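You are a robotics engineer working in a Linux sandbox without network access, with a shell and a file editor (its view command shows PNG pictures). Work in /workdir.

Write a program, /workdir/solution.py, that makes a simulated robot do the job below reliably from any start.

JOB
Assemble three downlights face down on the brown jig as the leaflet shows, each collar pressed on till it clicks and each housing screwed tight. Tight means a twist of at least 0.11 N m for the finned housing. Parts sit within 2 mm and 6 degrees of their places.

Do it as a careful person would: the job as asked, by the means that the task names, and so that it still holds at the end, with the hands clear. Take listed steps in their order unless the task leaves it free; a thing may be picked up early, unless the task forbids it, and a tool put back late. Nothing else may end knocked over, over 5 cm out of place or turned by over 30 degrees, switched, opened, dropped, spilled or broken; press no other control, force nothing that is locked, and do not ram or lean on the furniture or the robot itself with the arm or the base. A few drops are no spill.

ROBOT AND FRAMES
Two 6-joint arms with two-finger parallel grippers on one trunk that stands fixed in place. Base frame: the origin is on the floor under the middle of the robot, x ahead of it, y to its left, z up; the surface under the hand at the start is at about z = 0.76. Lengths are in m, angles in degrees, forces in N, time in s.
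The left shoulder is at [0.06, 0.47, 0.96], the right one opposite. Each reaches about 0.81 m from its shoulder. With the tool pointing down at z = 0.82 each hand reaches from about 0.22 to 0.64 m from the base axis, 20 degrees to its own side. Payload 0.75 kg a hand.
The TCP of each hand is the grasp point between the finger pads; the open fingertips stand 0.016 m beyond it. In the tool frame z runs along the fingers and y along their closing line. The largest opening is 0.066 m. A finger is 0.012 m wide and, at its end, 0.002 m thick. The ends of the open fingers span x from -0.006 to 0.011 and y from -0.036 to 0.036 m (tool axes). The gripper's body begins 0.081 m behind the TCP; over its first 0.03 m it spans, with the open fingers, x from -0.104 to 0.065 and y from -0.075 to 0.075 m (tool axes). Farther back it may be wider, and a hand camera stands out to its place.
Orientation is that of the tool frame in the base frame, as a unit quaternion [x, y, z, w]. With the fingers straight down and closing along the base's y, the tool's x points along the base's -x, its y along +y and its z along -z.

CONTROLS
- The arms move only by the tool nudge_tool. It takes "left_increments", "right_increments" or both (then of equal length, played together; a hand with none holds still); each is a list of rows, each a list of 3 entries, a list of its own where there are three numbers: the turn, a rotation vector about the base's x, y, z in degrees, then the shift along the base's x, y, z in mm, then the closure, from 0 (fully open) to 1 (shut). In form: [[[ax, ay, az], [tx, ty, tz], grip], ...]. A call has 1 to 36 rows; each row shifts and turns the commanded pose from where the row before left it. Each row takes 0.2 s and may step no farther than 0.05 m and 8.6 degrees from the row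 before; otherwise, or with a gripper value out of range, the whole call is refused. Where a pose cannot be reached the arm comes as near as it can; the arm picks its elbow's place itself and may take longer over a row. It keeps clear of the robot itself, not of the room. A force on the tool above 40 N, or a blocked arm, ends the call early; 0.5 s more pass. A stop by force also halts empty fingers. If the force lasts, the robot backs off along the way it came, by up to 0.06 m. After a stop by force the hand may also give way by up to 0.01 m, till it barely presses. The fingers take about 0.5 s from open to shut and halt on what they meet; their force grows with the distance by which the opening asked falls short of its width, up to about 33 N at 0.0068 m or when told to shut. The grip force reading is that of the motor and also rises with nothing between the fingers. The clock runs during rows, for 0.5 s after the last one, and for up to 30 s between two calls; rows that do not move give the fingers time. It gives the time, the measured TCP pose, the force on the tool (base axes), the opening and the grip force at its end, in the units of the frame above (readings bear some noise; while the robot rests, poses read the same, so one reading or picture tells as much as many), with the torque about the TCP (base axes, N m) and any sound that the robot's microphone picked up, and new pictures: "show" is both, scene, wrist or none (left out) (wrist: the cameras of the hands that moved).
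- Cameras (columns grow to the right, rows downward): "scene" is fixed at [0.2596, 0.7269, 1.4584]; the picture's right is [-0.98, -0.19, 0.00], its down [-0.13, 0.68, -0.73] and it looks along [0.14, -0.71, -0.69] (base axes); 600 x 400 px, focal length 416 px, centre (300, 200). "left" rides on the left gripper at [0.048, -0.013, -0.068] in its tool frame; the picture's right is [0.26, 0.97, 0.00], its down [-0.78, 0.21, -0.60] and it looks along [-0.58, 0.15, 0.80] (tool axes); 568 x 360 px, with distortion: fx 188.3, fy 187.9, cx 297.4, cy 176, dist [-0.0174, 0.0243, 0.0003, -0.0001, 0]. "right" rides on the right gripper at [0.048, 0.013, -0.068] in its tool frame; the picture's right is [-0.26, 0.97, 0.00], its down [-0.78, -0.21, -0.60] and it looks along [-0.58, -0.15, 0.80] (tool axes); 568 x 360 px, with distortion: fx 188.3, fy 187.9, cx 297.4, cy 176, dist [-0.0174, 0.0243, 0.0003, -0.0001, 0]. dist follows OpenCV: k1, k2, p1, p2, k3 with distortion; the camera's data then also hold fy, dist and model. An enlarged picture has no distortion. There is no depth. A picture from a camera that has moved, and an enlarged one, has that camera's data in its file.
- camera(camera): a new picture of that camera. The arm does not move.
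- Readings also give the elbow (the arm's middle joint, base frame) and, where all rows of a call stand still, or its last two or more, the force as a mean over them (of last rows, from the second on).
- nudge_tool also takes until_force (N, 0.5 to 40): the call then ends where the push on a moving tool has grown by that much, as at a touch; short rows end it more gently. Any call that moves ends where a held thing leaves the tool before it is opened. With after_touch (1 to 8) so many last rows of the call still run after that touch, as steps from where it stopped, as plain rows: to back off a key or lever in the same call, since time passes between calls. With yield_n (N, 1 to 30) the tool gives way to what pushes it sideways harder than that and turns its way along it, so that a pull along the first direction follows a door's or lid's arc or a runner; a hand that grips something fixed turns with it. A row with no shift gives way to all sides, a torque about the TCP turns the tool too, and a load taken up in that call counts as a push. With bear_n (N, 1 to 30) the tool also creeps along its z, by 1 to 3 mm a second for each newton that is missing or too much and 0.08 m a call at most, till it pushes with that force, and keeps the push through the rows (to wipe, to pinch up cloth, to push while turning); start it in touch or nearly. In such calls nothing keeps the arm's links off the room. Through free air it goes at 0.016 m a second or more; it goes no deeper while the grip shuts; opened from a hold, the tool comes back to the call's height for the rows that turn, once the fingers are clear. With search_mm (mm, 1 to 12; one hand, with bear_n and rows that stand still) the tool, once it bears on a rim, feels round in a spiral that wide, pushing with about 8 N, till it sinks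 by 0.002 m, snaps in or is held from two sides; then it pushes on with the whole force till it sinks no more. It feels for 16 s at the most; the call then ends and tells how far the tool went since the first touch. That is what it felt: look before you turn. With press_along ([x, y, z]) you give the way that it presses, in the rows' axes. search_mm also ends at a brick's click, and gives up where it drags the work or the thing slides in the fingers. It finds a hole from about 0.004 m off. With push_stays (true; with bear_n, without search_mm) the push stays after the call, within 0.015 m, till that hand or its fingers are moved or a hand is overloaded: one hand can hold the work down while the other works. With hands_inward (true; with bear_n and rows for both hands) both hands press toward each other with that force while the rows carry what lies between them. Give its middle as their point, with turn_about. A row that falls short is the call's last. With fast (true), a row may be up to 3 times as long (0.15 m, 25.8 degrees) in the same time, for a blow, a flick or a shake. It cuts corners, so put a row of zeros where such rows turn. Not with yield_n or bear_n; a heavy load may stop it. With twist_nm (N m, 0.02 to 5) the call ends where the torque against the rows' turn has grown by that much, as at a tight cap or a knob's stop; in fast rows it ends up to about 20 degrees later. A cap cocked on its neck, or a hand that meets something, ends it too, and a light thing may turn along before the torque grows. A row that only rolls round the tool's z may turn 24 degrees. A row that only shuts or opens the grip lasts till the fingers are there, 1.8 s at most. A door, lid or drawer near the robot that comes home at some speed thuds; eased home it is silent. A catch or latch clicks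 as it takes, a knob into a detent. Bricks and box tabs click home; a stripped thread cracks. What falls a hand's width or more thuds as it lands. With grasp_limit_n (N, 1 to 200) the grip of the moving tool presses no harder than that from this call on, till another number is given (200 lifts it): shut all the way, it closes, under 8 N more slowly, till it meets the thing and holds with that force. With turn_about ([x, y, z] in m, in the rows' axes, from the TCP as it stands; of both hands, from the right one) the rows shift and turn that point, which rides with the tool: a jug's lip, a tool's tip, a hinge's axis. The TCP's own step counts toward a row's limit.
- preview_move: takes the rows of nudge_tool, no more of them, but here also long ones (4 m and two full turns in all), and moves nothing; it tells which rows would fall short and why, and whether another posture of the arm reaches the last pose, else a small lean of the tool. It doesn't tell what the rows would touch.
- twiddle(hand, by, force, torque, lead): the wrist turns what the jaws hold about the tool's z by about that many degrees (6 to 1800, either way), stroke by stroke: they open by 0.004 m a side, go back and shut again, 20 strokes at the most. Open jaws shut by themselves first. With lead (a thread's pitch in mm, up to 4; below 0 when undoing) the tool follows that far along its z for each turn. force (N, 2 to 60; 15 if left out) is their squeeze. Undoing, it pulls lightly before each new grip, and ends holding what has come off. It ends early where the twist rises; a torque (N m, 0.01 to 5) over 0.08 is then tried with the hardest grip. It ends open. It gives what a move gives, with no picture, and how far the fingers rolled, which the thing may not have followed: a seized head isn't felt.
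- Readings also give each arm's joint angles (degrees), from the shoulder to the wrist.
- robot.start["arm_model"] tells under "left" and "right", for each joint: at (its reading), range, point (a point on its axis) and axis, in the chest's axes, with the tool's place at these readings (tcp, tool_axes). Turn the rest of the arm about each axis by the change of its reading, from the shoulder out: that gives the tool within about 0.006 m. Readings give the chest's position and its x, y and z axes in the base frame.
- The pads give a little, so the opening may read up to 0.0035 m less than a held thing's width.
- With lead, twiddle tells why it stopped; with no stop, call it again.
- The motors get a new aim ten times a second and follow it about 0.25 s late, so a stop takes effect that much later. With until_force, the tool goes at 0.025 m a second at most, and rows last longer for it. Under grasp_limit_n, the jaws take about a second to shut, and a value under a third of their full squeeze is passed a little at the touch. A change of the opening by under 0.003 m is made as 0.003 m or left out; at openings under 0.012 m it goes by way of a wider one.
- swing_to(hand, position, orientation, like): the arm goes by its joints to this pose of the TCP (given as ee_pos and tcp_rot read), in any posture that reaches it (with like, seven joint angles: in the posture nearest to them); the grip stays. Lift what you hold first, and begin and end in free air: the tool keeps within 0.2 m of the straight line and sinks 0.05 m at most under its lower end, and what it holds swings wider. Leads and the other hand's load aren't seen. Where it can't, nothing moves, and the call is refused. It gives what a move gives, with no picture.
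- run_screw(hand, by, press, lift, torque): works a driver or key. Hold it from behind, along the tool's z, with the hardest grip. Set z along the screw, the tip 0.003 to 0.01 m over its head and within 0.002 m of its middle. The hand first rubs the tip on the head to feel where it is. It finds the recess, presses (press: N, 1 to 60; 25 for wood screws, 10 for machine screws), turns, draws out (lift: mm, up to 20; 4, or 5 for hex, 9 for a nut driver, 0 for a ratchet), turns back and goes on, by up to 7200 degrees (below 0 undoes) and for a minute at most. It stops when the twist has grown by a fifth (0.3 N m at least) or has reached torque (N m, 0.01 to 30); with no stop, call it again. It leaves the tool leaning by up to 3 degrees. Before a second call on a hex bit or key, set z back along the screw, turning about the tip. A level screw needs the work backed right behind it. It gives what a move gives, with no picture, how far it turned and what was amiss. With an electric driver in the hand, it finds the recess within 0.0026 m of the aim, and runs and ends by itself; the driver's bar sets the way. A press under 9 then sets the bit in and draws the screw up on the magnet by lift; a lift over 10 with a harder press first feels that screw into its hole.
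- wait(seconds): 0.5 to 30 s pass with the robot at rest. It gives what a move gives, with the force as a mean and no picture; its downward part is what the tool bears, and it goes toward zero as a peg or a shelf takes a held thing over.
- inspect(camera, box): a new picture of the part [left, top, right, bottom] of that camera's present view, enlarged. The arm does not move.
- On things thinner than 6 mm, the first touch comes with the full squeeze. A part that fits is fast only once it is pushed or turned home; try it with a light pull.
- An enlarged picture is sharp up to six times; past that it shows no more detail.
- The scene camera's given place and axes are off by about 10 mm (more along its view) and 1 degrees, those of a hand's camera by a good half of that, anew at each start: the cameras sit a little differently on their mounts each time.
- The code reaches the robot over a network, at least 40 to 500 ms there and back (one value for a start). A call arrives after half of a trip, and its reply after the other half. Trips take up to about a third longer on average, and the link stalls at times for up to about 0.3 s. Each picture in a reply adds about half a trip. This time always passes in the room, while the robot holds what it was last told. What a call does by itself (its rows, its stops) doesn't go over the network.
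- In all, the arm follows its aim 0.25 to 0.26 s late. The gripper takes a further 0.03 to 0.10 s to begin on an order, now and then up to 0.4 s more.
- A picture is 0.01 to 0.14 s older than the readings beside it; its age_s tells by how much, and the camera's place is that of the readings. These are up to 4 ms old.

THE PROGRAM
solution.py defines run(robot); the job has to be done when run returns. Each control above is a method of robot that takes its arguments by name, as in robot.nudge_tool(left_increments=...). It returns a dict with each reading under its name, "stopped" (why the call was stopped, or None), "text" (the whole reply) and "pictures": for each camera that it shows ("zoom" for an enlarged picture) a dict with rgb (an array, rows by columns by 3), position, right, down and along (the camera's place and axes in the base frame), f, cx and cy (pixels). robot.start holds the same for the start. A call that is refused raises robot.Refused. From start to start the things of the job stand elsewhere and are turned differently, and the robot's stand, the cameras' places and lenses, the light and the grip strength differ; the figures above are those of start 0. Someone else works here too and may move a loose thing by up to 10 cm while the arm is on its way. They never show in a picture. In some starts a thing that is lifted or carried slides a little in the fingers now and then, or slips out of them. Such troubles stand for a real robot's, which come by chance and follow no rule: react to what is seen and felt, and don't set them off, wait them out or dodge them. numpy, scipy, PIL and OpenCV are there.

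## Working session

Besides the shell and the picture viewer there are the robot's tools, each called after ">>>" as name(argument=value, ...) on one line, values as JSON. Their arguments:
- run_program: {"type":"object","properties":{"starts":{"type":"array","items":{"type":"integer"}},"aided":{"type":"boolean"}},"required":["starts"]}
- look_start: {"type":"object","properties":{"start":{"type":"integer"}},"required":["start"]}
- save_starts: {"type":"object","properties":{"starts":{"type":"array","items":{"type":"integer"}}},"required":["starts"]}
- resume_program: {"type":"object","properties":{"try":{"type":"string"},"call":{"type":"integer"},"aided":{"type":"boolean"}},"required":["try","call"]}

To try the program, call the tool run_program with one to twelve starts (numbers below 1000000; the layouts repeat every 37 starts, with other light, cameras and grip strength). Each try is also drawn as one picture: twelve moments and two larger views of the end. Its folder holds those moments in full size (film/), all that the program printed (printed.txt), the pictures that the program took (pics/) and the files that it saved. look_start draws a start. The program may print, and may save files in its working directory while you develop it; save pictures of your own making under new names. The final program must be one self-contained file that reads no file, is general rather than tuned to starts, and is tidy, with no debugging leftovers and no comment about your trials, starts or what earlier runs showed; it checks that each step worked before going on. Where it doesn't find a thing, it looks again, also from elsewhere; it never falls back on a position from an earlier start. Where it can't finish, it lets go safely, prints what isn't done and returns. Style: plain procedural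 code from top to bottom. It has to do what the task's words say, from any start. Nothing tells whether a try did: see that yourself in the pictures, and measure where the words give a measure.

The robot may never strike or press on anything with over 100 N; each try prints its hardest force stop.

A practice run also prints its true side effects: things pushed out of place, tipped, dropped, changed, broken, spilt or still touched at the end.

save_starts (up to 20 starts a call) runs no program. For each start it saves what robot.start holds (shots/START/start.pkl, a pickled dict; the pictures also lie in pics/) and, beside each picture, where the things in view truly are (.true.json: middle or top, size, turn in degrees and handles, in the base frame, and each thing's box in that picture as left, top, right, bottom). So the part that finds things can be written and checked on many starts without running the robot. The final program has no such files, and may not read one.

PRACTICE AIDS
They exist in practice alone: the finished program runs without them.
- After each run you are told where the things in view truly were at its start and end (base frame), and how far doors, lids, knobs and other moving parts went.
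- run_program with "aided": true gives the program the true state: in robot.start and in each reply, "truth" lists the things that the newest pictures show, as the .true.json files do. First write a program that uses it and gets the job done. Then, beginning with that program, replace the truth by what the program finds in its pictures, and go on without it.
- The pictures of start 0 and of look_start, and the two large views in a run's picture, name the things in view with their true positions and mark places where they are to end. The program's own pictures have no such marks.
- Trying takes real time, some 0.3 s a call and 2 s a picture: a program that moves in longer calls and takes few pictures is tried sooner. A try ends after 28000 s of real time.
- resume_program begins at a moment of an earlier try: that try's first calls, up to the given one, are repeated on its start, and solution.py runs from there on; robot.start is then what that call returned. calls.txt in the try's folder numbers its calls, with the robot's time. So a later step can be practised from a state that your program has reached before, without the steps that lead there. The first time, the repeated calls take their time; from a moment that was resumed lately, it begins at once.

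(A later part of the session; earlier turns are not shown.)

>>> run_program(starts=[1009,1010,1011,1012,1013,1014])

```text
start 1009: the program ran to its end; ended at 1453 s after 701 calls; force stops 0; side effects: none; picture: runs/055_start1009/film.png
truly, at the start (base frame, m): trim ring middle [0.333, 0.337, 0.766], turned 169.0 degrees; small bowl middle [0.35, 0.528, 0.773], turned 28.0 degrees; spot lens middle [0.317, -0.029, 0.765], turned 161.0 degrees; led module middle [0.316, -0.082, 0.765], turned -71.0 degrees; trim ring middle [0.331, 0.217, 0.766], turned -145.0 degrees; small bowl middle [0.336, 0.448, 0.773], turned -8.0 degrees; spot lens middle [0.259, 0.101, 0.765], turned 125.0 degrees; led module middle [0.503, -0.117, 0.765], turned -6.0 degrees; trim ring middle [0.53, 0.308, 0.766], turned -71.0 degrees; small bowl middle [0.434, 0.425, 0.773], turned 152.0 degrees; spot lens middle [0.313, 0.068, 0.765], turned 137.0 degrees; led module middle [0.617, -0.003, 0.765], turned 145.0 degrees; small collar middle [0.537, -0.313, 0.771], turned -78.0 degrees; finned housing middle [0.404, -0.359, 0.791], turned 105.0 degrees; small collar middle [0.38, -0.078, 0.771], turned -149.0 degrees; finned housing middle [0.358, -0.255, 0.791], turned -123.0 degrees
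truly, at the end (base frame, m): trim ring middle [0.47, 0.076, 0.778], turned 91.0 degrees; small bowl middle [0.47, 0.19, 0.788], turned -13.0 degrees; led module middle [0.47, -0.04, 0.817], turned -89.0 degrees; trim ring middle [0.47, -0.04, 0.778], turned -90.0 degrees; small bowl middle [0.47, -0.04, 0.788], turned -94.0 degrees; led module middle [0.471, 0.075, 0.817], turned -25.0 degrees; trim ring middle [0.47, 0.19, 0.778], turned -89.0 degrees; small bowl middle [0.47, 0.075, 0.788], turned 126.0 degrees; spot lens middle [0.47, -0.039, 0.804], turned 121.0 degrees; small collar middle [0.47, -0.04, 0.805], turned -53.0 degrees; finned housing middle [0.47, 0.19, 0.806], turned -8.0 degrees; small collar middle [0.47, 0.19, 0.805], turned -78.0 degrees; finned housing middle [0.47, -0.04, 0.806], turned 77.0 degrees; small collar middle [0.47, 0.075, 0.805], turned 12.0 degrees; finned housing middle [0.47, 0.076, 0.806], turned 112.0 degrees
All three downlights are assembled.

start 1010: the program ran to its end; ended at 1323 s after 733 calls; force stops 0; side effects: none; picture: runs/055_start1010/film.png
truly, at the start (base frame, m): trim ring middle [0.298, 0.406, 0.766], turned 113.0 degrees; small bowl middle [0.243, 0.208, 0.773], turned -6.0 degrees; spot lens middle [0.3, 0.069, 0.765], turned 176.0 degrees; led module middle [0.3, -0.16, 0.765], turned 94.0 degrees; trim ring middle [0.408, 0.343, 0.766], turned 2.0 degrees; small bowl middle [0.428, 0.421, 0.773], turned 11.0 degrees; spot lens middle [0.287, 0.131, 0.765], turned 24.0 degrees; led module middle [0.308, 0.29, 0.765], turned 127.0 degrees; trim ring middle [0.52, 0.317, 0.766], turned -13.0 degrees; small bowl middle [0.53, 0.456, 0.773], turned 153.0 degrees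; led module middle [0.389, -0.334, 0.765], turned -102.0 degrees; small collar middle [0.256, -0.371, 0.771], turned 133.0 degrees; finned housing middle [0.29, -0.286, 0.791], turned 130.0 degrees; small collar middle [0.632, -0.029, 0.771], turned -20.0 degrees; finned housing middle [0.392, -0.25, 0.791], turned 139.0 degrees; small collar middle [0.572, -0.156, 0.771], turned 82.0 degrees
truly, at the end (base frame, m): trim ring middle [0.47, -0.041, 0.778], turned 90.0 degrees; trim ring middle [0.47, 0.19, 0.778], turned -89.0 degrees; small bowl middle [0.47, 0.19, 0.788], turned -18.0 degrees; trim ring middle [0.47, 0.076, 0.778], turned -91.0 degrees; small bowl middle [0.47, 0.075, 0.788], turned 111.0 degrees; finned housing middle [0.47, 0.19, 0.806], turned 0.0 degrees; small collar middle [0.47, 0.075, 0.805], turned -2.0 degrees; finned housing middle [0.47, 0.076, 0.806], turned 7.0 degrees; small collar middle [0.47, -0.04, 0.805], turned 101.0 degrees; finned housing middle [0.47, -0.041, 0.806], turned 131.0 degrees; wide downlight housing middle [0.659, 0.672, 0.777], turned -90.0 degrees
The ring is missing and is looked for.
All three downlights are assembled.

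start 1011: the program ran to its end; ended at 1285 s after 701 calls; force stops 0; side effects: none; picture: runs/055_start1011/film.png
truly, at the start (base frame, m): trim ring middle [0.355, 0.07, 0.766], turned 78.0 degrees; small bowl middle [0.352, 0.375, 0.773], turned -92.0 degrees; led module middle [0.342, -0.235, 0.765], turned 27.0 degrees; trim ring middle [0.414, 0.285, 0.766], turned -94.0 degrees; small bowl middle [0.463, 0.405, 0.773], turned -141.0 degrees; spot lens middle [0.325, -0.031, 0.765], turned 81.0 degrees; led module middle [0.569, -0.23, 0.765], turned 108.0 degrees; trim ring middle [0.532, 0.287, 0.766], turned -97.0 degrees; small bowl middle [0.262, 0.126, 0.773], turned 37.0 degrees; led module middle [0.326, -0.461, 0.765], turned -3.0 degrees; small collar middle [0.285, -0.301, 0.771], turned 161.0 degrees; finned housing middle [0.541, -0.331, 0.791], turned 3.0 degrees; small collar middle [0.406, -0.364, 0.771], turned 33.0 degrees; finned housing middle [0.575, -0.1, 0.791], turned -60.0 degrees; small collar middle [0.549, 0.005, 0.771], turned 162.0 degrees; finned housing middle [0.665, -0.149, 0.791], turned 172.0 degrees
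truly, at the end (base frame, m): trim ring middle [0.47, 0.09, 0.778], turned 90.0 degrees; small bowl middle [0.47, -0.025, 0.788], turned 178.0 degrees; led module middle [0.471, -0.14, 0.817], turned 31.0 degrees; trim ring middle [0.47, -0.139, 0.778], turned -89.0 degrees; small bowl middle [0.47, 0.09, 0.788], turned -169.0 degrees; spot lens middle [0.47, -0.025, 0.804], turned 71.0 degrees; led module middle [0.47, -0.025, 0.817], turned 127.0 degrees; trim ring middle [0.47, -0.025, 0.778], turned -91.0 degrees; small bowl middle [0.47, -0.14, 0.788], turned 5.0 degrees; finned housing middle [0.47, -0.025, 0.806], turned -147.0 degrees; small collar middle [0.47, -0.14, 0.805], turned 41.0 degrees; finned housing middle [0.47, 0.09, 0.806], turned 159.0 degrees; finned housing middle [0.47, -0.139, 0.806], turned -27.0 degrees; wide downlight housing middle [0.659, 0.572, 0.777], turned -90.0 degrees
The collar is missing and is looked for.
All three downlights are assembled.

start 1012: the program ran to its end; ended at 1295 s after 715 calls; force stops 0; side effects: none; picture: runs/055_start1012/film.png
truly, at the start (base frame, m): trim ring middle [0.351, 0.164, 0.766], turned -65.0 degrees; small bowl middle [0.313, 0.05, 0.773], turned 167.0 degrees; spot lens middle [0.455, 0.149, 0.765], turned 122.0 degrees; led module middle [0.623, -0.198, 0.765], turned -159.0 degrees; trim ring middle [0.445, 0.308, 0.766], turned 14.0 degrees; small bowl middle [0.421, 0.412, 0.773], turned -32.0 degrees; spot lens middle [0.319, -0.154, 0.765], turned -112.0 degrees; led module middle [0.38, -0.144, 0.765], turned -15.0 degrees; trim ring middle [0.569, 0.311, 0.766], turned -178.0 degrees; small bowl middle [0.661, 0.346, 0.773], turned 8.0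 degrees; led module middle [0.49, -0.326, 0.765], turned -13.0 degrees; small collar middle [0.288, -0.493, 0.771], turned -177.0 degrees; finned housing middle [0.319, -0.36, 0.791], turned 142.0 degrees; small collar middle [0.391, -0.266, 0.771], turned 27.0 degrees; finned housing middle [0.743, -0.366, 0.791], turned 101.0 degrees; small collar middle [0.57, -0.301, 0.771], turned -149.0 degrees
truly, at the end (base frame, m): trim ring middle [0.52, -0.19, 0.778], turned -91.0 degrees; small bowl middle [0.52, -0.19, 0.788], turned 137.0 degrees; trim ring middle [0.52, -0.075, 0.778], turned -89.0 degrees; small bowl middle [0.52, -0.075, 0.788], turned -102.0 degrees; spot lens middle [0.519, -0.19, 0.804], turned -131.0 degrees; led module middle [0.52, -0.075, 0.817], turned 6.0 degrees; trim ring middle [0.52, 0.04, 0.778], turned 90.0 degrees; small bowl middle [0.52, 0.04, 0.788], turned -13.0 degrees; led module middle [0.52, -0.189, 0.817], turned -4.0 degrees; finned housing middle [0.52, 0.04, 0.806], turned 26.0 degrees; small collar middle [0.52, -0.19, 0.805], turned 26.0 degrees; finned housing middle [0.52, -0.19, 0.806], turned -100.0 degrees; small collar middle [0.52, -0.075, 0.805], turned -129.0 degrees; finned housing middle [0.52, -0.075, 0.806], turned -108.0 degrees; wide downlight housing middle [0.709, 0.522, 0.777], turned -90.0 degrees
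The ring is missing and is looked for.
All three downlights are assembled.

start 1013: the program ran to its end; ended at 1540 s after 685 calls; force stops 0; side effects: none; picture: runs/055_start1013/film.png
truly, at the start (base frame, m): trim ring middle [0.298, 0.217, 0.766], turned 32.0 degrees; small bowl middle [0.274, 0.045, 0.773], turned -67.0 degrees; spot lens middle [0.382, 0.31, 0.765], turned 126.0 degrees; led module middle [0.566, -0.288, 0.765], turned 162.0 degrees; trim ring middle [0.438, 0.209, 0.766], turned -2.0 degrees; small bowl middle [0.506, 0.491, 0.773], turned 131.0 degrees; spot lens middle [0.28, -0.2, 0.765], turned -15.0 degrees; led module middle [0.552, -0.022, 0.765], turned 47.0 degrees; trim ring middle [0.323, 0.43, 0.766], turned 147.0 degrees; small bowl middle [0.495, 0.394, 0.773], turned 10.0 degrees; spot lens middle [0.343, -0.05, 0.765], turned -101.0 degrees; led module middle [0.428, -0.303, 0.765], turned 88.0 degrees; small collar middle [0.364, -0.303, 0.771], turned -105.0 degrees; finned housing middle [0.331, -0.381, 0.791], turned 119.0 degrees; small collar middle [0.5, -0.264, 0.771], turned 58.0 degrees; finned housing middle [0.476, -0.367, 0.791], turned 170.0 degrees
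truly, at the end (base frame, m): trim ring middle [0.47, -0.025, 0.778], turned -90.0 degrees; small bowl middle [0.47, -0.14, 0.788], turned -96.0 degrees; trim ring middle [0.47, -0.141, 0.778], turned -90.0 degrees; spot lens middle [0.47, -0.141, 0.804], turned -24.0 degrees; trim ring middle [0.47, 0.091, 0.778], turned 91.0 degrees; led module middle [0.47, -0.024, 0.817], turned 94.0 degrees; small collar middle [0.47, -0.14, 0.805], turned -95.0 degrees; finned housing middle [0.47, 0.091, 0.806], turned 1.0 degrees; small collar middle [0.47, -0.025, 0.805], turned 75.0 degrees; finned housing middle [0.47, -0.025, 0.806], turned 20.0 degrees; small collar middle [0.47, 0.09, 0.805], turned 134.0 degrees; finned housing middle [0.47, -0.141, 0.806], turned 150.0 degrees; wide downlight housing middle [0.659, 0.572, 0.777], turned -90.0 degrees
All three downlights are assembled.

start 1014: the program ran to its end; ended at 1579 s after 681 calls; force stops 0; side effects: none; picture: runs/055_start1014/film.png
truly, at the start (base frame, m): trim ring middle [0.289, 0.279, 0.766], turned 74.0 degrees; small bowl middle [0.296, 0.081, 0.773], turned 134.0 degrees; led module middle [0.552, -0.006, 0.765], turned 39.0 degrees; trim ring middle [0.412, 0.255, 0.766], turned -102.0 degrees; small bowl middle [0.425, 0.366, 0.773], turned -161.0 degrees; spot lens middle [0.382, 0.054, 0.765], turned -64.0 degrees; led module middle [0.367, -0.06, 0.765], turned 172.0 degrees; trim ring middle [0.562, 0.266, 0.766], turned -89.0 degrees; small bowl middle [0.573, 0.383, 0.773], turned -26.0 degrees; spot lens middle [0.327, -0.159, 0.765], turned -34.0 degrees; led module middle [0.43, -0.274, 0.765], turned -158.0 degrees; small collar middle [0.549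, -0.166, 0.771], turned -20.0 degrees; finned housing middle [0.289, -0.4, 0.791], turned 50.0 degrees; small collar middle [0.595, -0.317, 0.771], turned 66.0 degrees; finned housing middle [0.388, -0.356, 0.791], turned -172.0 degrees; small collar middle [0.499, -0.25, 0.771], turned -84.0 degrees
truly, at the end (base frame, m): trim ring middle [0.47, -0.139, 0.778], turned 91.0 degrees; small bowl middle [0.47, 0.09, 0.788], turned 153.0 degrees; trim ring middle [0.47, 0.091, 0.778], turned -90.0 degrees; small bowl middle [0.47, -0.025, 0.788], turned -140.0 degrees; led module middle [0.471, -0.14, 0.817], turned 160.0 degrees; trim ring middle [0.47, -0.025, 0.778], turned -89.0 degrees; small bowl middle [0.47, -0.14, 0.788], turned -108.0 degrees; spot lens middle [0.47, -0.14, 0.804], turned -46.0 degrees; led module middle [0.47, -0.025, 0.817], turned -128.0 degrees; finned housing middle [0.47, 0.091, 0.806], turned -52.0 degrees; finned housing middle [0.47, -0.025, 0.806], turned 49.0 degrees; small collar middle [0.47, -0.025, 0.805], turned -54.0 degrees; finned housing middle [0.47, -0.139, 0.806], turned 82.0 degrees; wide downlight housing middle [0.659, 0.572, 0.777], turned -90.0 degrees
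The ring is missing and is looked for.
All three downlights are assembled.
```

View /workdir/runs/055_start1013/film.png

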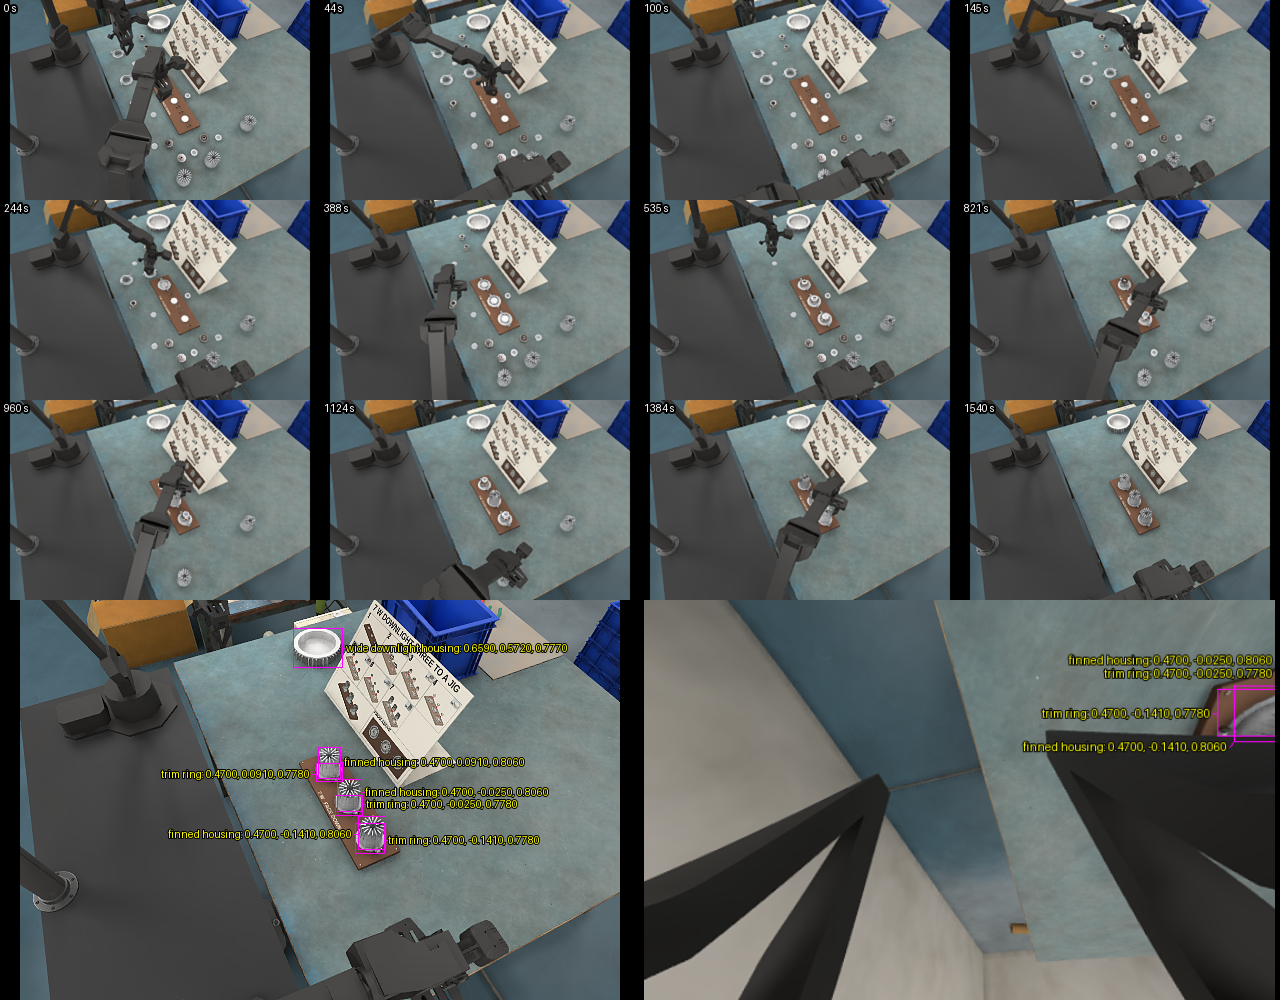

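```bash
cd /workdir && ls runs/055_start1013 && for s in 1009 1010 1011 1012 1013 1014; do echo $s $(grep -c . runs/055_start$s/calls.txt) $(grep -ci 'twist' runs/055_start$s/calls.txt) $(grep -ci 'bear_n' runs/055_start$s/calls.txt); done; grep -i 'bear_n' runs/055_start1013/calls.txt | cut -c1-250 | head -5
```

```text
calls.txt
film
film.png
pics
printed.txt
solution.py
1009 701 0 0
1010 733 0 0
1011 701 0 0
1012 715 0 0
1013 685 0 0
1014 681 0 0
```

>>> run_program(starts=[1015,1016,1017,1018,1019,1020])

```text
start 1015: the program ran to its end; ended at 1363 s after 669 calls; force stops 0; side effects: none; picture: runs/056_start1015/film.png
truly, at the start (base frame, m): trim ring middle [0.287, 0.285, 0.766], turned -2.0 degrees; small bowl middle [0.277, 0.446, 0.773], turned -34.0 degrees; led module middle [0.356, 0.001, 0.765], turned -42.0 degrees; trim ring middle [0.408, 0.257, 0.766], turned -103.0 degrees; small bowl middle [0.417, 0.363, 0.773], turned -85.0 degrees; led module middle [0.311, -0.447, 0.765], turned 128.0 degrees; trim ring middle [0.545, 0.23, 0.766], turned 89.0 degrees; small bowl middle [0.429, 0.435, 0.773], turned 77.0 degrees; spot lens middle [0.266, 0.152, 0.765], turned -67.0 degrees; led module middle [0.402, -0.354, 0.765], turned 43.0 degrees; small collar middle [0.303, -0.32, 0.771], turned 126.0 degrees; finned housing middle [0.291, -0.208, 0.791], turned -145.0 degrees; small collar middle [0.367, -0.289, 0.771], turned -174.0 degrees; finned housing middle [0.586, -0.266, 0.791], turned -126.0 degrees; small collar middle [0.506, -0.259, 0.771], turned -4.0 degrees; finned housing middle [0.702, -0.298, 0.791], turned 42.0 degrees
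truly, at the end (base frame, m): trim ring middle [0.47, -0.14, 0.778], turned -89.0 degrees; small bowl middle [0.47, -0.025, 0.788], turned -8.0 degrees; led module middle [0.471, 0.09, 0.817], turned -22.0 degrees; trim ring middle [0.47, 0.09, 0.778], turned -90.0 degrees; small bowl middle [0.47, 0.09, 0.788], turned -105.0 degrees; trim ring middle [0.47, -0.025, 0.778], turned 91.0 degrees; small bowl middle [0.47, -0.14, 0.788], turned -12.0 degrees; spot lens middle [0.47, 0.09, 0.804], turned -46.0 degrees; led module middle [0.47, -0.139, 0.817], turned 62.0 degrees; small collar middle [0.47, 0.09, 0.805], turned -174.0 degrees; finned housing middle [0.47, 0.09, 0.806], turned 65.0 degrees; small collar middle [0.47, -0.14, 0.805], turned -164.0 degrees; finned housing middle [0.47, -0.025, 0.806], turned 85.0 degrees; small collar middle [0.47, -0.025, 0.805], turned 24.0 degrees; finned housing middle [0.47, -0.14, 0.806], turned -149.0 degrees; wide downlight housing middle [0.659, 0.572, 0.777], turned -90.0 degrees
All three downlights are assembled.

start 1016: the program ran to its end; ended at 1257 s after 698 calls; force stops 0; side effects: none; picture: runs/056_start1016/film.png
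truly, at the start (base frame, m): trim ring middle [0.293, 0.285, 0.766], turned -90.0 degrees; small bowl middle [0.296, 0.471, 0.773], turned -84.0 degrees; spot lens middle [0.301, 0.014, 0.765], turned -56.0 degrees; led module middle [0.573, -0.215, 0.765], turned -122.0 degrees; trim ring middle [0.414, 0.263, 0.766], turned -74.0 degrees; small bowl middle [0.295, 0.381, 0.773], turned 43.0 degrees; led module middle [0.239, 0.092, 0.765], turned 72.0 degrees; trim ring middle [0.537, 0.246, 0.766], turned -85.0 degrees; small bowl middle [0.442, 0.418, 0.773], turned 30.0 degrees; spot lens middle [0.336, 0.166, 0.765], turned 141.0 degrees; led module middle [0.374, -0.212, 0.765], turned 158.0 degrees; small collar middle [0.252, -0.174, 0.771], turned 17.0 degrees; finned housing middle [0.302, -0.387, 0.791], turned 96.0 degrees; small collar middle [0.477, -0.354, 0.771], turned 43.0 degrees; finned housing middle [0.394, -0.309, 0.791], turned -80.0 degrees; small collar middle [0.522, -0.271, 0.771], turned 173.0 degrees
truly, at the end (base frame, m): trim ring middle [0.47, -0.025, 0.778], turned -90.0 degrees; small bowl middle [0.47, -0.025, 0.788], turned 156.0 degrees; spot lens middle [0.47, -0.14, 0.804], turned -79.0 degrees; led module middle [0.47, -0.025, 0.817], turned -102.0 degrees; trim ring middle [0.47, 0.091, 0.778], turned -90.0 degrees; small bowl middle [0.47, -0.14, 0.788], turned -10.0 degrees; led module middle [0.471, 0.091, 0.817], turned 91.0 degrees; trim ring middle [0.47, -0.14, 0.778], turned -91.0 degrees; small bowl middle [0.47, 0.09, 0.788], turned -2.0 degrees; spot lens middle [0.47, 0.09, 0.804], turned 150.0 degrees; led module middle [0.471, -0.141, 0.817], turned 156.0 degrees; finned housing middle [0.47, 0.091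, 0.806], turned -24.0 degrees; small collar middle [0.47, -0.025, 0.805], turned 72.0 degrees; finned housing middle [0.47, -0.14, 0.806], turned 109.0 degrees; small collar middle [0.47, -0.14, 0.805], turned -169.0 degrees; finned housing middle [0.47, -0.025, 0.806], turned -148.0 degrees
All three downlights are assembled.

start 1017: the program ran to its end; ended at 1571 s after 715 calls; force stops 0; side effects: none; picture: runs/056_start1017/film.png
truly, at the start (base frame, m): trim ring middle [0.419, 0.065, 0.766], turned 120.0 degrees; small bowl middle [0.31, 0.242, 0.773], turned 137.0 degrees; spot lens middle [0.347, 0.397, 0.765], turned 10.0 degrees; led module middle [0.33, -0.083, 0.765], turned -137.0 degrees; trim ring middle [0.421, 0.235, 0.766], turned 125.0 degrees; small bowl middle [0.656, 0.318, 0.773], turned 18.0 degrees; spot lens middle [0.315, 0.032, 0.765], turned -95.0 degrees; led module middle [0.429, -0.152, 0.765], turned 12.0 degrees; trim ring middle [0.559, 0.197, 0.766], turned -110.0 degrees; small bowl middle [0.426, 0.38, 0.773], turned 113.0 degrees; led module middle [0.579, -0.474, 0.765], turned -53.0 degrees; small collar middle [0.325, -0.281, 0.771], turned 81.0 degrees; finned housing middle [0.326, -0.178, 0.791], turned -119.0 degrees; small collar middle [0.515, -0.338, 0.771], turned 141.0 degrees; finned housing middle [0.63, -0.301, 0.791], turned 84.0 degrees; small collar middle [0.64, -0.199, 0.771], turned 167.0 degrees
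truly, at the end (base frame, m): trim ring middle [0.52, 0.04, 0.778], turned 89.0 degrees; small bowl middle [0.52, -0.075, 0.788], turned 109.0 degrees; led module middle [0.52, 0.041, 0.817], turned -118.0 degrees; trim ring middle [0.52, -0.189, 0.778], turned 91.0 degrees; small bowl middle [0.52, 0.04, 0.788], turned -5.0 degrees; spot lens middle [0.519, -0.19, 0.804], turned -127.0 degrees; led module middle [0.521, -0.075, 0.817], turned 31.0 degrees; trim ring middle [0.52, -0.075, 0.778], turned -90.0 degrees; small bowl middle [0.52, -0.19, 0.788], turned 41.0 degrees; small collar middle [0.52, -0.19, 0.805], turned 78.0 degrees; finned housing middle [0.52, 0.04, 0.806], turned 91.0 degrees; small collar middle [0.52, -0.075, 0.805], turned 172.0 degrees; finned housing middle [0.52, -0.075, 0.806], turned -65.0 degrees; finned housing middle [0.52, -0.189, 0.806], turned -20.0 degrees; wide downlight housing middle [0.709, 0.522, 0.777], turned -90.0 degrees
All three downlights are assembled.

start 1018: the program ran to its end; ended at 1396 s after 686 calls; force stops 0; side effects: none; picture: runs/056_start1018/film.png
truly, at the start (base frame, m): trim ring middle [0.278, 0.247, 0.766], turned -99.0 degrees; small bowl middle [0.475, 0.512, 0.773], turned 135.0 degrees; spot lens middle [0.34, -0.066, 0.765], turned 50.0 degrees; trim ring middle [0.397, 0.347, 0.766], turned -91.0 degrees; small bowl middle [0.484, 0.402, 0.773], turned -50.0 degrees; led module middle [0.56, 0.059, 0.765], turned -111.0 degrees; trim ring middle [0.525, 0.258, 0.766], turned -132.0 degrees; small bowl middle [0.292, 0.387, 0.773], turned -31.0 degrees; spot lens middle [0.332, -0.002, 0.765], turned 47.0 degrees; led module middle [0.572, -0.115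, 0.765], turned -178.0 degrees; small collar middle [0.265, -0.054, 0.771], turned -102.0 degrees; finned housing middle [0.483, -0.362, 0.791], turned -12.0 degrees; small collar middle [0.352, -0.298, 0.771], turned -161.0 degrees; finned housing middle [0.56, -0.246, 0.791], turned -86.0 degrees; small collar middle [0.386, -0.203, 0.771], turned -115.0 degrees; finned housing middle [0.569, -0.043, 0.791], turned -112.0 degrees
truly, at the end (base frame, m): trim ring middle [0.47, 0.141, 0.778], turned -90.0 degrees; small bowl middle [0.47, 0.025, 0.788], turned 74.0 degrees; spot lens middle [0.47, -0.09, 0.804], turned 39.0 degrees; trim ring middle [0.47, 0.024, 0.778], turned -90.0 degrees; small bowl middle [0.47, 0.14, 0.788], turned -81.0 degrees; trim ring middle [0.47, -0.089, 0.778], turned 89.0 degrees; small bowl middle [0.47, -0.09, 0.788], turned -113.0 degrees; spot lens middle [0.47, 0.141, 0.804], turned 48.0 degrees; led module middle [0.47, 0.141, 0.817], turned -148.0 degrees; finned housing middle [0.47, 0.141, 0.806], turned -122.0 degrees; finned housing middle [0.47, 0.024, 0.806], turned 125.0 degrees; small collar middle [0.47, 0.025, 0.805], turned -56.0 degrees; finned housing middle [0.47, -0.089, 0.806], turned 87.0 degrees; wide downlight housing middle [0.659, 0.622, 0.777], turned -90.0 degrees
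The lens is missing and is looked for.
All three downlights are assembled.

start 1019: the program ran to its end; ended at 1333 s after 738 calls; force stops 0; side effects: none; picture: runs/056_start1019/film.png
truly, at the start (base frame, m): trim ring middle [0.424, 0.3, 0.766], turned -109.0 degrees; small bowl middle [0.512, 0.399, 0.773], turned 74.0 degrees; spot lens middle [0.32, 0.377, 0.765], turned 16.0 degrees; led module middle [0.609, -0.109, 0.765], turned 130.0 degrees; trim ring middle [0.537, 0.252, 0.766], turned -84.0 degrees; small bowl middle [0.41, 0.404, 0.773], turned -10.0 degrees; led module middle [0.601, 0.049, 0.765], turned -150.0 degrees; trim ring middle [0.407, 0.06, 0.766], turned 178.0 degrees; small bowl middle [0.605, 0.15, 0.773], turned 151.0 degrees; led module middle [0.541, -0.331, 0.765], turned -119.0 degrees; small collar middle [0.395, -0.06, 0.771], turned 166.0 degrees; finned housing middle [0.329, -0.416, 0.791], turned 3.0 degrees; small collar middle [0.597, -0.263, 0.771], turned -3.0 degrees; finned housing middle [0.467, -0.401, 0.791], turned 16.0 degrees; small collar middle [0.405, -0.145, 0.771], turned -133.0 degrees; finned housing middle [0.446, -0.298, 0.791], turned 163.0 degrees
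truly, at the end (base frame, m): trim ring middle [0.52, -0.024, 0.778], turned -91.0 degrees; small bowl middle [0.52, 0.09, 0.788], turned 44.0 degrees; trim ring middle [0.52, 0.09, 0.778], turned -89.0 degrees; small bowl middle [0.52, -0.14, 0.788], turned -80.0 degrees; trim ring middle [0.52, -0.141, 0.778], turned 91.0 degrees; small bowl middle [0.52, -0.025, 0.788], turned 119.0 degrees; led module middle [0.521, 0.089, 0.817], turned -58.0 degrees; small collar middle [0.52, -0.14, 0.805], turned 156.0 degrees; finned housing middle [0.52, -0.141, 0.806], turned -166.0 degrees; small collar middle [0.52, -0.025, 0.805], turned 16.0 degrees; finned housing middle [0.52, 0.09, 0.806], turned -93.0 degrees; small collar middle [0.52, 0.09, 0.805], turned -92.0 degrees; finned housing middle [0.52, -0.024, 0.806], turned -39.0 degrees
All three downlights are assembled.

start 1020: the program ran to its end; ended at 1280 s after 705 calls; force stops 0; side effects: none; picture: runs/056_start1020/film.png
truly, at the start (base frame, m): trim ring middle [0.573, 0.176, 0.766], turned -17.0 degrees; small bowl middle [0.386, 0.413, 0.773], turned 32.0 degrees; led module middle [0.298, -0.458, 0.765], turned 27.0 degrees; trim ring middle [0.377, 0.147, 0.766], turned -96.0 degrees; small bowl middle [0.638, 0.356, 0.773], turned -24.0 degrees; spot lens middle [0.288, 0.154, 0.765], turned 37.0 degrees; led module middle [0.34, -0.048, 0.765], turned 0.0 degrees; trim ring middle [0.511, 0.305, 0.766], turned -172.0 degrees; small bowl middle [0.467, 0.389, 0.773], turned 10.0 degrees; led module middle [0.425, -0.275, 0.765], turned 50.0 degrees; small collar middle [0.297, -0.335, 0.771], turned -111.0 degrees; finned housing middle [0.35, -0.227,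 0.791], turned 24.0 degrees; small collar middle [0.448, -0.339, 0.771], turned 24.0 degrees; finned housing middle [0.426, -0.425, 0.791], turned -145.0 degrees; small collar middle [0.528, -0.319, 0.771], turned 10.0 degrees; finned housing middle [0.645, -0.377, 0.791], turned 130.0 degrees
truly, at the end (base frame, m): trim ring middle [0.52, -0.075, 0.778], turned -90.0 degrees; small bowl middle [0.52, -0.075, 0.788], turned -25.0 degrees; trim ring middle [0.52, 0.039, 0.778], turned -90.0 degrees; small bowl middle [0.52, 0.04, 0.788], turned -59.0 degrees; led module middle [0.52, -0.074, 0.817], turned -10.0 degrees; trim ring middle [0.52, -0.19, 0.778], turned 90.0 degrees; led module middle [0.521, -0.19, 0.817], turned 49.0 degrees; small collar middle [0.52, 0.04, 0.805], turned -64.0 degrees; finned housing middle [0.52, 0.039, 0.806], turned -115.0 degrees; small collar middle [0.52, -0.19, 0.805], turned 32.0 degrees; finned housing middle [0.52, -0.19, 0.806], turned 56.0 degrees; small collar middle [0.52, -0.075, 0.805], turned 31.0 degrees; finned housing middle [0.52, -0.075, 0.806], turned -21.0 degrees; wide downlight housing middle [0.709, 0.522, 0.777], turned -90.0 degrees
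All three downlights are assembled.
```

>>> run_program(starts=[1021,1022,1023,1024,1036,1037,1038,1039])

```text
start 1021: the program ran to its end; ended at 1405 s after 731 calls; force stops 0; side effects: none; picture: runs/057_start1021/film.png
truly, at the start (base frame, m): trim ring middle [0.304, 0.281, 0.766], turned -103.0 degrees; small bowl middle [0.448, 0.485, 0.773], turned 99.0 degrees; led module middle [0.562, -0.123, 0.765], turned -156.0 degrees; trim ring middle [0.404, 0.253, 0.766], turned -91.0 degrees; small bowl middle [0.485, 0.374, 0.773], turned -25.0 degrees; led module middle [0.331, -0.096, 0.765], turned -116.0 degrees; trim ring middle [0.318, 0.054, 0.766], turned 151.0 degrees; small bowl middle [0.577, 0.235, 0.773], turned 175.0 degrees; led module middle [0.647, -0.205, 0.765], turned -167.0 degrees; small collar middle [0.383, -0.259, 0.771], turned -89.0 degrees; finned housing middle [0.29, -0.35, 0.791], turned -43.0 degrees; small collar middle [0.72, -0.233, 0.771], turned -22.0 degrees; finned housing middle [0.415, -0.353, 0.791], turned -81.0 degrees; small collar middle [0.5, -0.304, 0.771], turned -107.0 degrees; finned housing middle [0.536, -0.374, 0.791], turned -91.0 degrees; downlight leaflet middle [0.748, 0.09, 0.893], turned -92.0 degrees
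truly, at the end (base frame, m): trim ring middle [0.47, -0.026, 0.778], turned -90.0 degrees; small bowl middle [0.47, -0.14, 0.788], turned -2.0 degrees; led module middle [0.471, -0.025, 0.817], turned -139.0 degrees; trim ring middle [0.47, 0.09, 0.778], turned -89.0 degrees; small bowl middle [0.47, 0.09, 0.788], turned -54.0 degrees; led module middle [0.47, -0.14, 0.817], turned -143.0 degrees; trim ring middle [0.47, -0.141, 0.778], turned 89.0 degrees; small bowl middle [0.47, -0.025, 0.788], turned 141.0 degrees; finned housing middle [0.47, 0.09, 0.806], turned -152.0 degrees; finned housing middle [0.47, -0.141, 0.806], turned 118.0 degrees; finned housing middle [0.47, -0.026, 0.806], turned 129.0 degrees; wide downlight housing middle [0.659, 0.572, 0.777], turned -90.0 degrees
The lens has slipped out of the fingers.
The lens is missing and is looked for.
All three downlights are assembled.

start 1022: the program ran to its end; ended at 1674 s after 750 calls; force stops 0; side effects: none; picture: runs/057_start1022/film.png
truly, at the start (base frame, m): trim ring middle [0.336, 0.193, 0.766], turned 116.0 degrees; small bowl middle [0.334, 0.33, 0.773], turned 23.0 degrees; led module middle [0.38, 0.053, 0.765], turned -127.0 degrees; trim ring middle [0.442, 0.204, 0.766], turned -88.0 degrees; small bowl middle [0.38, 0.422, 0.773], turned 3.0 degrees; led module middle [0.681, -0.253, 0.765], turned -22.0 degrees; trim ring middle [0.553, 0.214, 0.766], turned 46.0 degrees; small bowl middle [0.709, 0.34, 0.773], turned 123.0 degrees; led module middle [0.403, -0.172, 0.765], turned -140.0 degrees; small collar middle [0.313, -0.241, 0.771], turned 166.0 degrees; finned housing middle [0.367, -0.477, 0.791], turned 49.0 degrees; small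 collar middle [0.622, -0.238, 0.771], turned -112.0 degrees; finned housing middle [0.511, -0.454, 0.791], turned -63.0 degrees; small collar middle [0.603, -0.159, 0.771], turned 115.0 degrees; finned housing middle [0.584, -0.327, 0.791], turned 16.0 degrees
truly, at the end (base frame, m): trim ring middle [0.52, -0.189, 0.778], turned 91.0 degrees; small bowl middle [0.52, -0.19, 0.788], turned -40.0 degrees; led module middle [0.52, -0.075, 0.817], turned -149.0 degrees; trim ring middle [0.52, 0.04, 0.778], turned -89.0 degrees; small bowl middle [0.52, 0.04, 0.788], turned 32.0 degrees; trim ring middle [0.52, -0.075, 0.778], turned -90.0 degrees; small bowl middle [0.519, -0.075, 0.788], turned 31.0 degrees; led module middle [0.52, -0.189, 0.817], turned -152.0 degrees; small collar middle [0.52, -0.19, 0.805], turned 154.0 degrees; finned housing middle [0.52, 0.04, 0.806], turned -50.0 degrees; finned housing middle [0.52, -0.075, 0.806], turned 157.0 degrees; finned housing middle [0.52, -0.189, 0.806], turned -143.0 degrees; wide downlight housing middle [0.709, 0.522, 0.777], turned -90.0 degrees
All three downlights are assembled.

start 1023: the program ran to its end; ended at 1221 s after 677 calls; force stops 0; side effects: none; picture: runs/057_start1023/film.png
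truly, at the start (base frame, m): trim ring middle [0.285, 0.156, 0.766], turned -100.0 degrees; small bowl middle [0.345, -0.004, 0.773], turned 76.0 degrees; led module middle [0.342, -0.274, 0.765], turned 28.0 degrees; trim ring middle [0.398, 0.132, 0.766], turned -31.0 degrees; small bowl middle [0.417, 0.301, 0.773], turned 78.0 degrees; spot lens middle [0.308, -0.069, 0.765], turned 47.0 degrees; led module middle [0.375, -0.482, 0.765], turned -101.0 degrees; trim ring middle [0.528, 0.09, 0.766], turned 97.0 degrees; small bowl middle [0.256, 0.055, 0.773], turned 150.0 degrees; led module middle [0.325, -0.179, 0.765], turned 60.0 degrees; small collar middle [0.65, -0.286, 0.771], turned 40.0 degrees; finned housing middle [0.282, -0.525, 0.791], turned 28.0 degrees; small collar middle [0.761, -0.226, 0.771], turned 67.0 degrees; finned housing middle [0.364, -0.365, 0.791], turned 36.0 degrees; small collar middle [0.583, -0.255, 0.771], turned -14.0 degrees; finned housing middle [0.515, -0.507, 0.791], turned 136.0 degrees
truly, at the end (base frame, m): trim ring middle [0.47, -0.241, 0.778], turned -91.0 degrees; small bowl middle [0.47, -0.24, 0.788], turned 44.0 degrees; trim ring middle [0.47, -0.124, 0.778], turned -90.0 degrees; small bowl middle [0.47, -0.01, 0.788], turned 109.0 degrees; spot lens middle [0.47, -0.125, 0.804], turned 25.0 degrees; trim ring middle [0.47, -0.01, 0.778], turned 90.0 degrees; small bowl middle [0.47, -0.125, 0.788], turned 118.0 degrees; led module middle [0.47, -0.24, 0.817], turned 37.0 degrees; small collar middle [0.47, -0.24, 0.805], turned 8.0 degrees; finned housing middle [0.47, -0.241, 0.806], turned -103.0 degrees; finned housing middle [0.47, -0.01, 0.806], turned -55.0 degrees; small collar middle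 [0.47, -0.125, 0.805], turned 4.0 degrees; finned housing middle [0.47, -0.124, 0.806], turned 7.0 degrees; wide downlight housing middle [0.659, 0.472, 0.777], turned -90.0 degrees; LED test bulb middle [0.567, 0.699, 0.69], turned 0.0 degrees
The collar is missing and is looked for.
All three downlights are assembled.

start 1024: the program ran to its end; ended at 1293 s after 649 calls; force stops 0; side effects: none; picture: runs/057_start1024/film.png
truly, at the start (base frame, m): trim ring middle [0.552, 0.305, 0.766], turned 88.0 degrees; small bowl middle [0.393, 0.278, 0.773], turned -179.0 degrees; spot lens middle [0.244, -0.198, 0.765], turned 154.0 degrees; led module middle [0.388, -0.26, 0.765], turned -44.0 degrees; trim ring middle [0.394, 0.109, 0.766], turned 157.0 degrees; small bowl middle [0.319, -0.133, 0.773], turned -169.0 degrees; spot lens middle [0.376, -0.059, 0.765], turned 32.0 degrees; led module middle [0.266, -0.293, 0.765], turned -173.0 degrees; trim ring middle [0.511, 0.161, 0.766], turned -90.0 degrees; small bowl middle [0.401, 0.362, 0.773], turned 79.0 degrees; led module middle [0.645, -0.535, 0.765], turned 70.0 degrees; small collar middle [0.304, -0.215, 0.771], turned -60.0 degrees; finned housing middle [0.293, -0.424, 0.791], turned 87.0 degrees; small collar middle [0.531, -0.445, 0.771], turned 29.0 degrees; finned housing middle [0.442, -0.45, 0.791], turned -55.0 degrees; small collar middle [0.637, -0.344, 0.771], turned -161.0 degrees
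truly, at the end (base frame, m): trim ring middle [0.471, -0.01, 0.778], turned 90.0 degrees; small bowl middle [0.47, -0.01, 0.788], turned 121.0 degrees; led module middle [0.47, -0.24, 0.817], turned -16.0 degrees; trim ring middle [0.47, -0.124, 0.778], turned 89.0 degrees; small bowl middle [0.47, -0.24, 0.788], turned 169.0 degrees; led module middle [0.47, -0.125, 0.817], turned -178.0 degrees; trim ring middle [0.47, -0.24, 0.778], turned -91.0 degrees; small bowl middle [0.47, -0.125, 0.788], turned 6.0 degrees; small collar middle [0.47, -0.24, 0.805], turned -80.0 degrees; finned housing middle [0.47, -0.24, 0.806], turned -84.0 degrees; small collar middle [0.47, -0.125, 0.805], turned 53.0 degrees; finned housing middle [0.471, -0.01, 0.806], turned 135.0 degrees; finned housing middle [0.47, -0.124, 0.806], turned -92.0 degrees; wide downlight housing middle [0.659, 0.472, 0.777], turned -90.0 degrees
All three downlights are assembled.

start 1036: the program ran to its end; ended at 1452 s after 716 calls; force stops 0; side effects: none; picture: runs/057_start1036/film.png
truly, at the start (base frame, m): trim ring middle [0.274, 0.132, 0.766], turned 2.0 degrees; small bowl middle [0.388, 0.307, 0.773], turned 72.0 degrees; spot lens middle [0.248, -0.04, 0.765], turned 70.0 degrees; led module middle [0.393, -0.308, 0.765], turned -129.0 degrees; trim ring middle [0.394, 0.181, 0.766], turned 84.0 degrees; small bowl middle [0.303, 0.323, 0.773], turned -97.0 degrees; spot lens middle [0.356, -0.027, 0.765], turned 72.0 degrees; led module middle [0.556, -0.003, 0.765], turned 162.0 degrees; trim ring middle [0.523, 0.19, 0.766], turned 23.0 degrees; small bowl middle [0.413, 0.399, 0.773], turned 155.0 degrees; spot lens middle [0.291, -0.318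, 0.765], turned -133.0 degrees; led module middle [0.245, -0.182, 0.765], turned 13.0 degrees; small collar middle [0.301, -0.214, 0.771], turned -90.0 degrees; finned housing middle [0.272, -0.425, 0.791], turned -164.0 degrees; small collar middle [0.654, -0.243, 0.771], turned -178.0 degrees; finned housing middle [0.395, -0.432, 0.791], turned -118.0 degrees
truly, at the end (base frame, m): trim ring middle [0.47, -0.075, 0.778], turned -90.0 degrees; small bowl middle [0.47, 0.04, 0.788], turned 44.0 degrees; led module middle [0.47, -0.075, 0.817], turned -121.0 degrees; trim ring middle [0.47, 0.041, 0.778], turned 91.0 degrees; small bowl middle [0.47, -0.19, 0.788], turned -162.0 degrees; trim ring middle [0.47, -0.191, 0.778], turned -90.0 degrees; spot lens middle [0.47, 0.04, 0.804], turned -82.0 degrees; led module middle [0.471, -0.19, 0.817], turned -18.0 degrees; small collar middle [0.47, -0.19, 0.805], turned -107.0 degrees; finned housing middle [0.47, -0.191, 0.806], turned 36.0 degrees; finned housing middle [0.47, 0.041, 0.806], turned 134.0 degrees; finned housing middle [0.47, -0.075, 0.806], turned 164.0 degrees; wide downlight housing middle [0.659, 0.522, 0.777], turned -90.0 degrees
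The ring is missing and is looked for.
All three downlights are assembled.

start 1037: the program ran to its end; ended at 1306 s after 683 calls; force stops 0; side effects: none; picture: runs/057_start1037/film.png
truly, at the start (base frame, m): trim ring middle [0.396, 0.292, 0.766], turned 11.0 degrees; small bowl middle [0.243, 0.426, 0.773], turned 171.0 degrees; led module middle [0.384, -0.048, 0.765], turned 56.0 degrees; trim ring middle [0.463, 0.541, 0.766], turned 159.0 degrees; small bowl middle [0.417, 0.404, 0.773], turned 134.0 degrees; spot lens middle [0.373, -0.105, 0.765], turned -42.0 degrees; led module middle [0.253, 0.008, 0.765], turned 134.0 degrees; trim ring middle [0.555, 0.239, 0.766], turned 80.0 degrees; small bowl middle [0.575, 0.381, 0.773], turned -144.0 degrees; led module middle [0.449, -0.236, 0.765], turned 102.0 degrees; small collar middle [0.502, -0.333, 0.771], turned -3.0 degrees; finned housing middle [0.268, -0.299, 0.791], turned -177.0 degrees; small collar middle [0.35, -0.171, 0.771], turned 174.0 degrees; finned housing middle [0.417, -0.359, 0.791], turned -86.0 degrees; small collar middle [0.362, -0.252, 0.771], turned -175.0 degrees; finned housing middle [0.587, -0.169, 0.791], turned -18.0 degrees
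truly, at the end (base frame, m): trim ring middle [0.47, -0.09, 0.778], turned -90.0 degrees; small bowl middle [0.47, -0.09, 0.788], turned 99.0 degrees; led module middle [0.47, 0.025, 0.817], turned 26.0 degrees; trim ring middle [0.47, 0.14, 0.778], turned 91.0 degrees; small bowl middle [0.47, 0.025, 0.788], turned 95.0 degrees; spot lens middle [0.469, -0.091, 0.804], turned -53.0 degrees; trim ring middle [0.47, 0.025, 0.778], turned 90.0 degrees; small bowl middle [0.47, 0.14, 0.788], turned -174.0 degrees; led module middle [0.47, -0.09, 0.817], turned 110.0 degrees; small collar middle [0.47, -0.09, 0.805], turned 16.0 degrees; finned housing middle [0.47, 0.025, 0.806], turned 53.0 degrees; small collar middle [0.47, 0.025, 0.805], turned -156.0 degrees; finned housing middle [0.47, 0.14, 0.806], turned 176.0 degrees; finned housing middle [0.47, -0.09, 0.806], turned 172.0 degrees; wide downlight housing middle [0.659, 0.622, 0.777], turned -90.0 degrees
All three downlights are assembled.

start 1038: the program ran to its end; ended at 1360 s after 716 calls; force stops 0; side effects: none; picture: runs/057_start1038/film.png
truly, at the start (base frame, m): trim ring middle [0.297, 0.233, 0.766], turned -108.0 degrees; small bowl middle [0.378, 0.369, 0.773], turned -54.0 degrees; led module middle [0.353, -0.142, 0.765], turned 145.0 degrees; trim ring middle [0.418, 0.269, 0.766], turned -97.0 degrees; small bowl middle [0.352, 0.452, 0.773], turned -126.0 degrees; led module middle [0.291, -0.459, 0.765], turned -120.0 degrees; trim ring middle [0.528, 0.239, 0.766], turned 177.0 degrees; small bowl middle [0.49, 0.441, 0.773], turned -81.0 degrees; spot lens middle [0.336, -0.07, 0.765], turned 12.0 degrees; led module middle [0.311, 0.037,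 0.765], turned -94.0 degrees; small collar middle [0.598, -0.306, 0.771], turned 112.0 degrees; finned housing middle [0.378, -0.314, 0.791], turned -1.0 degrees; small collar middle [0.353, -0.241, 0.771], turned 40.0 degrees; finned housing middle [0.51, -0.368, 0.791], turned -74.0 degrees; small collar middle [0.484, -0.271, 0.771], turned -20.0 degrees; finned housing middle [0.604, -0.223, 0.791], turned -166.0 degrees
truly, at the end (base frame, m): trim ring middle [0.47, 0.09, 0.778], turned -89.0 degrees; small bowl middle [0.47, -0.025, 0.788], turned -123.0 degrees; led module middle [0.47, -0.14, 0.817], turned 132.0 degrees; trim ring middle [0.47, -0.14, 0.778], turned -89.0 degrees; small bowl middle [0.47, 0.09, 0.788], turned -166.0 degrees; trim ring middle [0.47, -0.024, 0.778], turned 91.0 degrees; spot lens middle [0.47, -0.141, 0.804], turned -11.0 degrees; led module middle [0.471, 0.09, 0.817], turned -73.0 degrees; small collar middle [0.47, -0.025, 0.805], turned 122.0 degrees; finned housing middle [0.47, 0.09, 0.806], turned -129.0 degrees; small collar middle [0.47, 0.09, 0.805], turned 56.0 degrees; finned housing middle [0.47, -0.024, 0.806], turned 147.0 degrees; small collar middle [0.47, -0.14, 0.805], turned -11.0 degrees; finned housing middle [0.47, -0.14, 0.806], turned 34.0 degrees; wide downlight housing middle [0.659, 0.572, 0.777], turned -90.0 degrees
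The ring is missing and is looked for.
All three downlights are assembled.

start 1039: the program ran to its end; ended at 1498 s after 701 calls; force stops 0; side effects: none; picture: runs/057_start1039/film.png
truly, at the start (base frame, m): trim ring middle [0.317, 0.157, 0.766], turned 82.0 degrees; small bowl middle [0.536, 0.165, 0.773], turned -80.0 degrees; spot lens middle [0.401, -0.121, 0.765], turned -166.0 degrees; led module middle [0.665, -0.129, 0.765], turned -8.0 degrees; trim ring middle [0.33, 0.035, 0.766], turned -166.0 degrees; small bowl middle [0.605, 0.163, 0.773], turned 85.0 degrees; spot lens middle [0.3, -0.225, 0.765], turned 174.0 degrees; led module middle [0.513, -0.297, 0.765], turned 75.0 degrees; trim ring middle [0.573, 0.265, 0.766], turned -173.0 degrees; small bowl middle [0.466, 0.353, 0.773], turned 76.0 degrees; led module middle [0.596, -0.402, 0.765], turned -141.0 degrees; small collar middle [0.327, -0.338, 0.771], turned 119.0 degrees; finned housing middle [0.673, -0.47, 0.791], turned -33.0 degrees; small collar middle [0.64, -0.205, 0.771], turned -4.0 degrees; finned housing middle [0.43, -0.451, 0.791], turned -73.0 degrees; small collar middle [0.395, -0.216, 0.771], turned -23.0 degrees
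truly, at the end (base frame, m): trim ring middle [0.52, -0.075, 0.778], turned 90.0 degrees; small bowl middle [0.52, -0.075, 0.788], turned -134.0 degrees; spot lens middle [0.521, -0.075, 0.804], turned -179.0 degrees; trim ring middle [0.52, -0.189, 0.778], turned -89.0 degrees; small bowl middle [0.52, 0.04, 0.788], turned 73.0 degrees; spot lens middle [0.52, -0.19, 0.804], turned 151.0 degrees; led module middle [0.52, -0.19, 0.817], turned 82.0 degrees; trim ring middle [0.521, 0.04, 0.778], turned 90.0 degrees; small bowl middle [0.52, -0.19, 0.788], turned 3.0 degrees; finned housing middle [0.52, -0.189, 0.806], turned 178.0 degrees; finned housing middle [0.521, 0.04, 0.806], turned -173.0 degrees; small collar middle [0.52, -0.19, 0.805], turned -37.0 degrees; finned housing middle [0.52, -0.075, 0.806], turned -177.0 degrees; wide downlight housing middle [0.709, 0.522, 0.777], turned -90.0 degrees
All three downlights are assembled.
```

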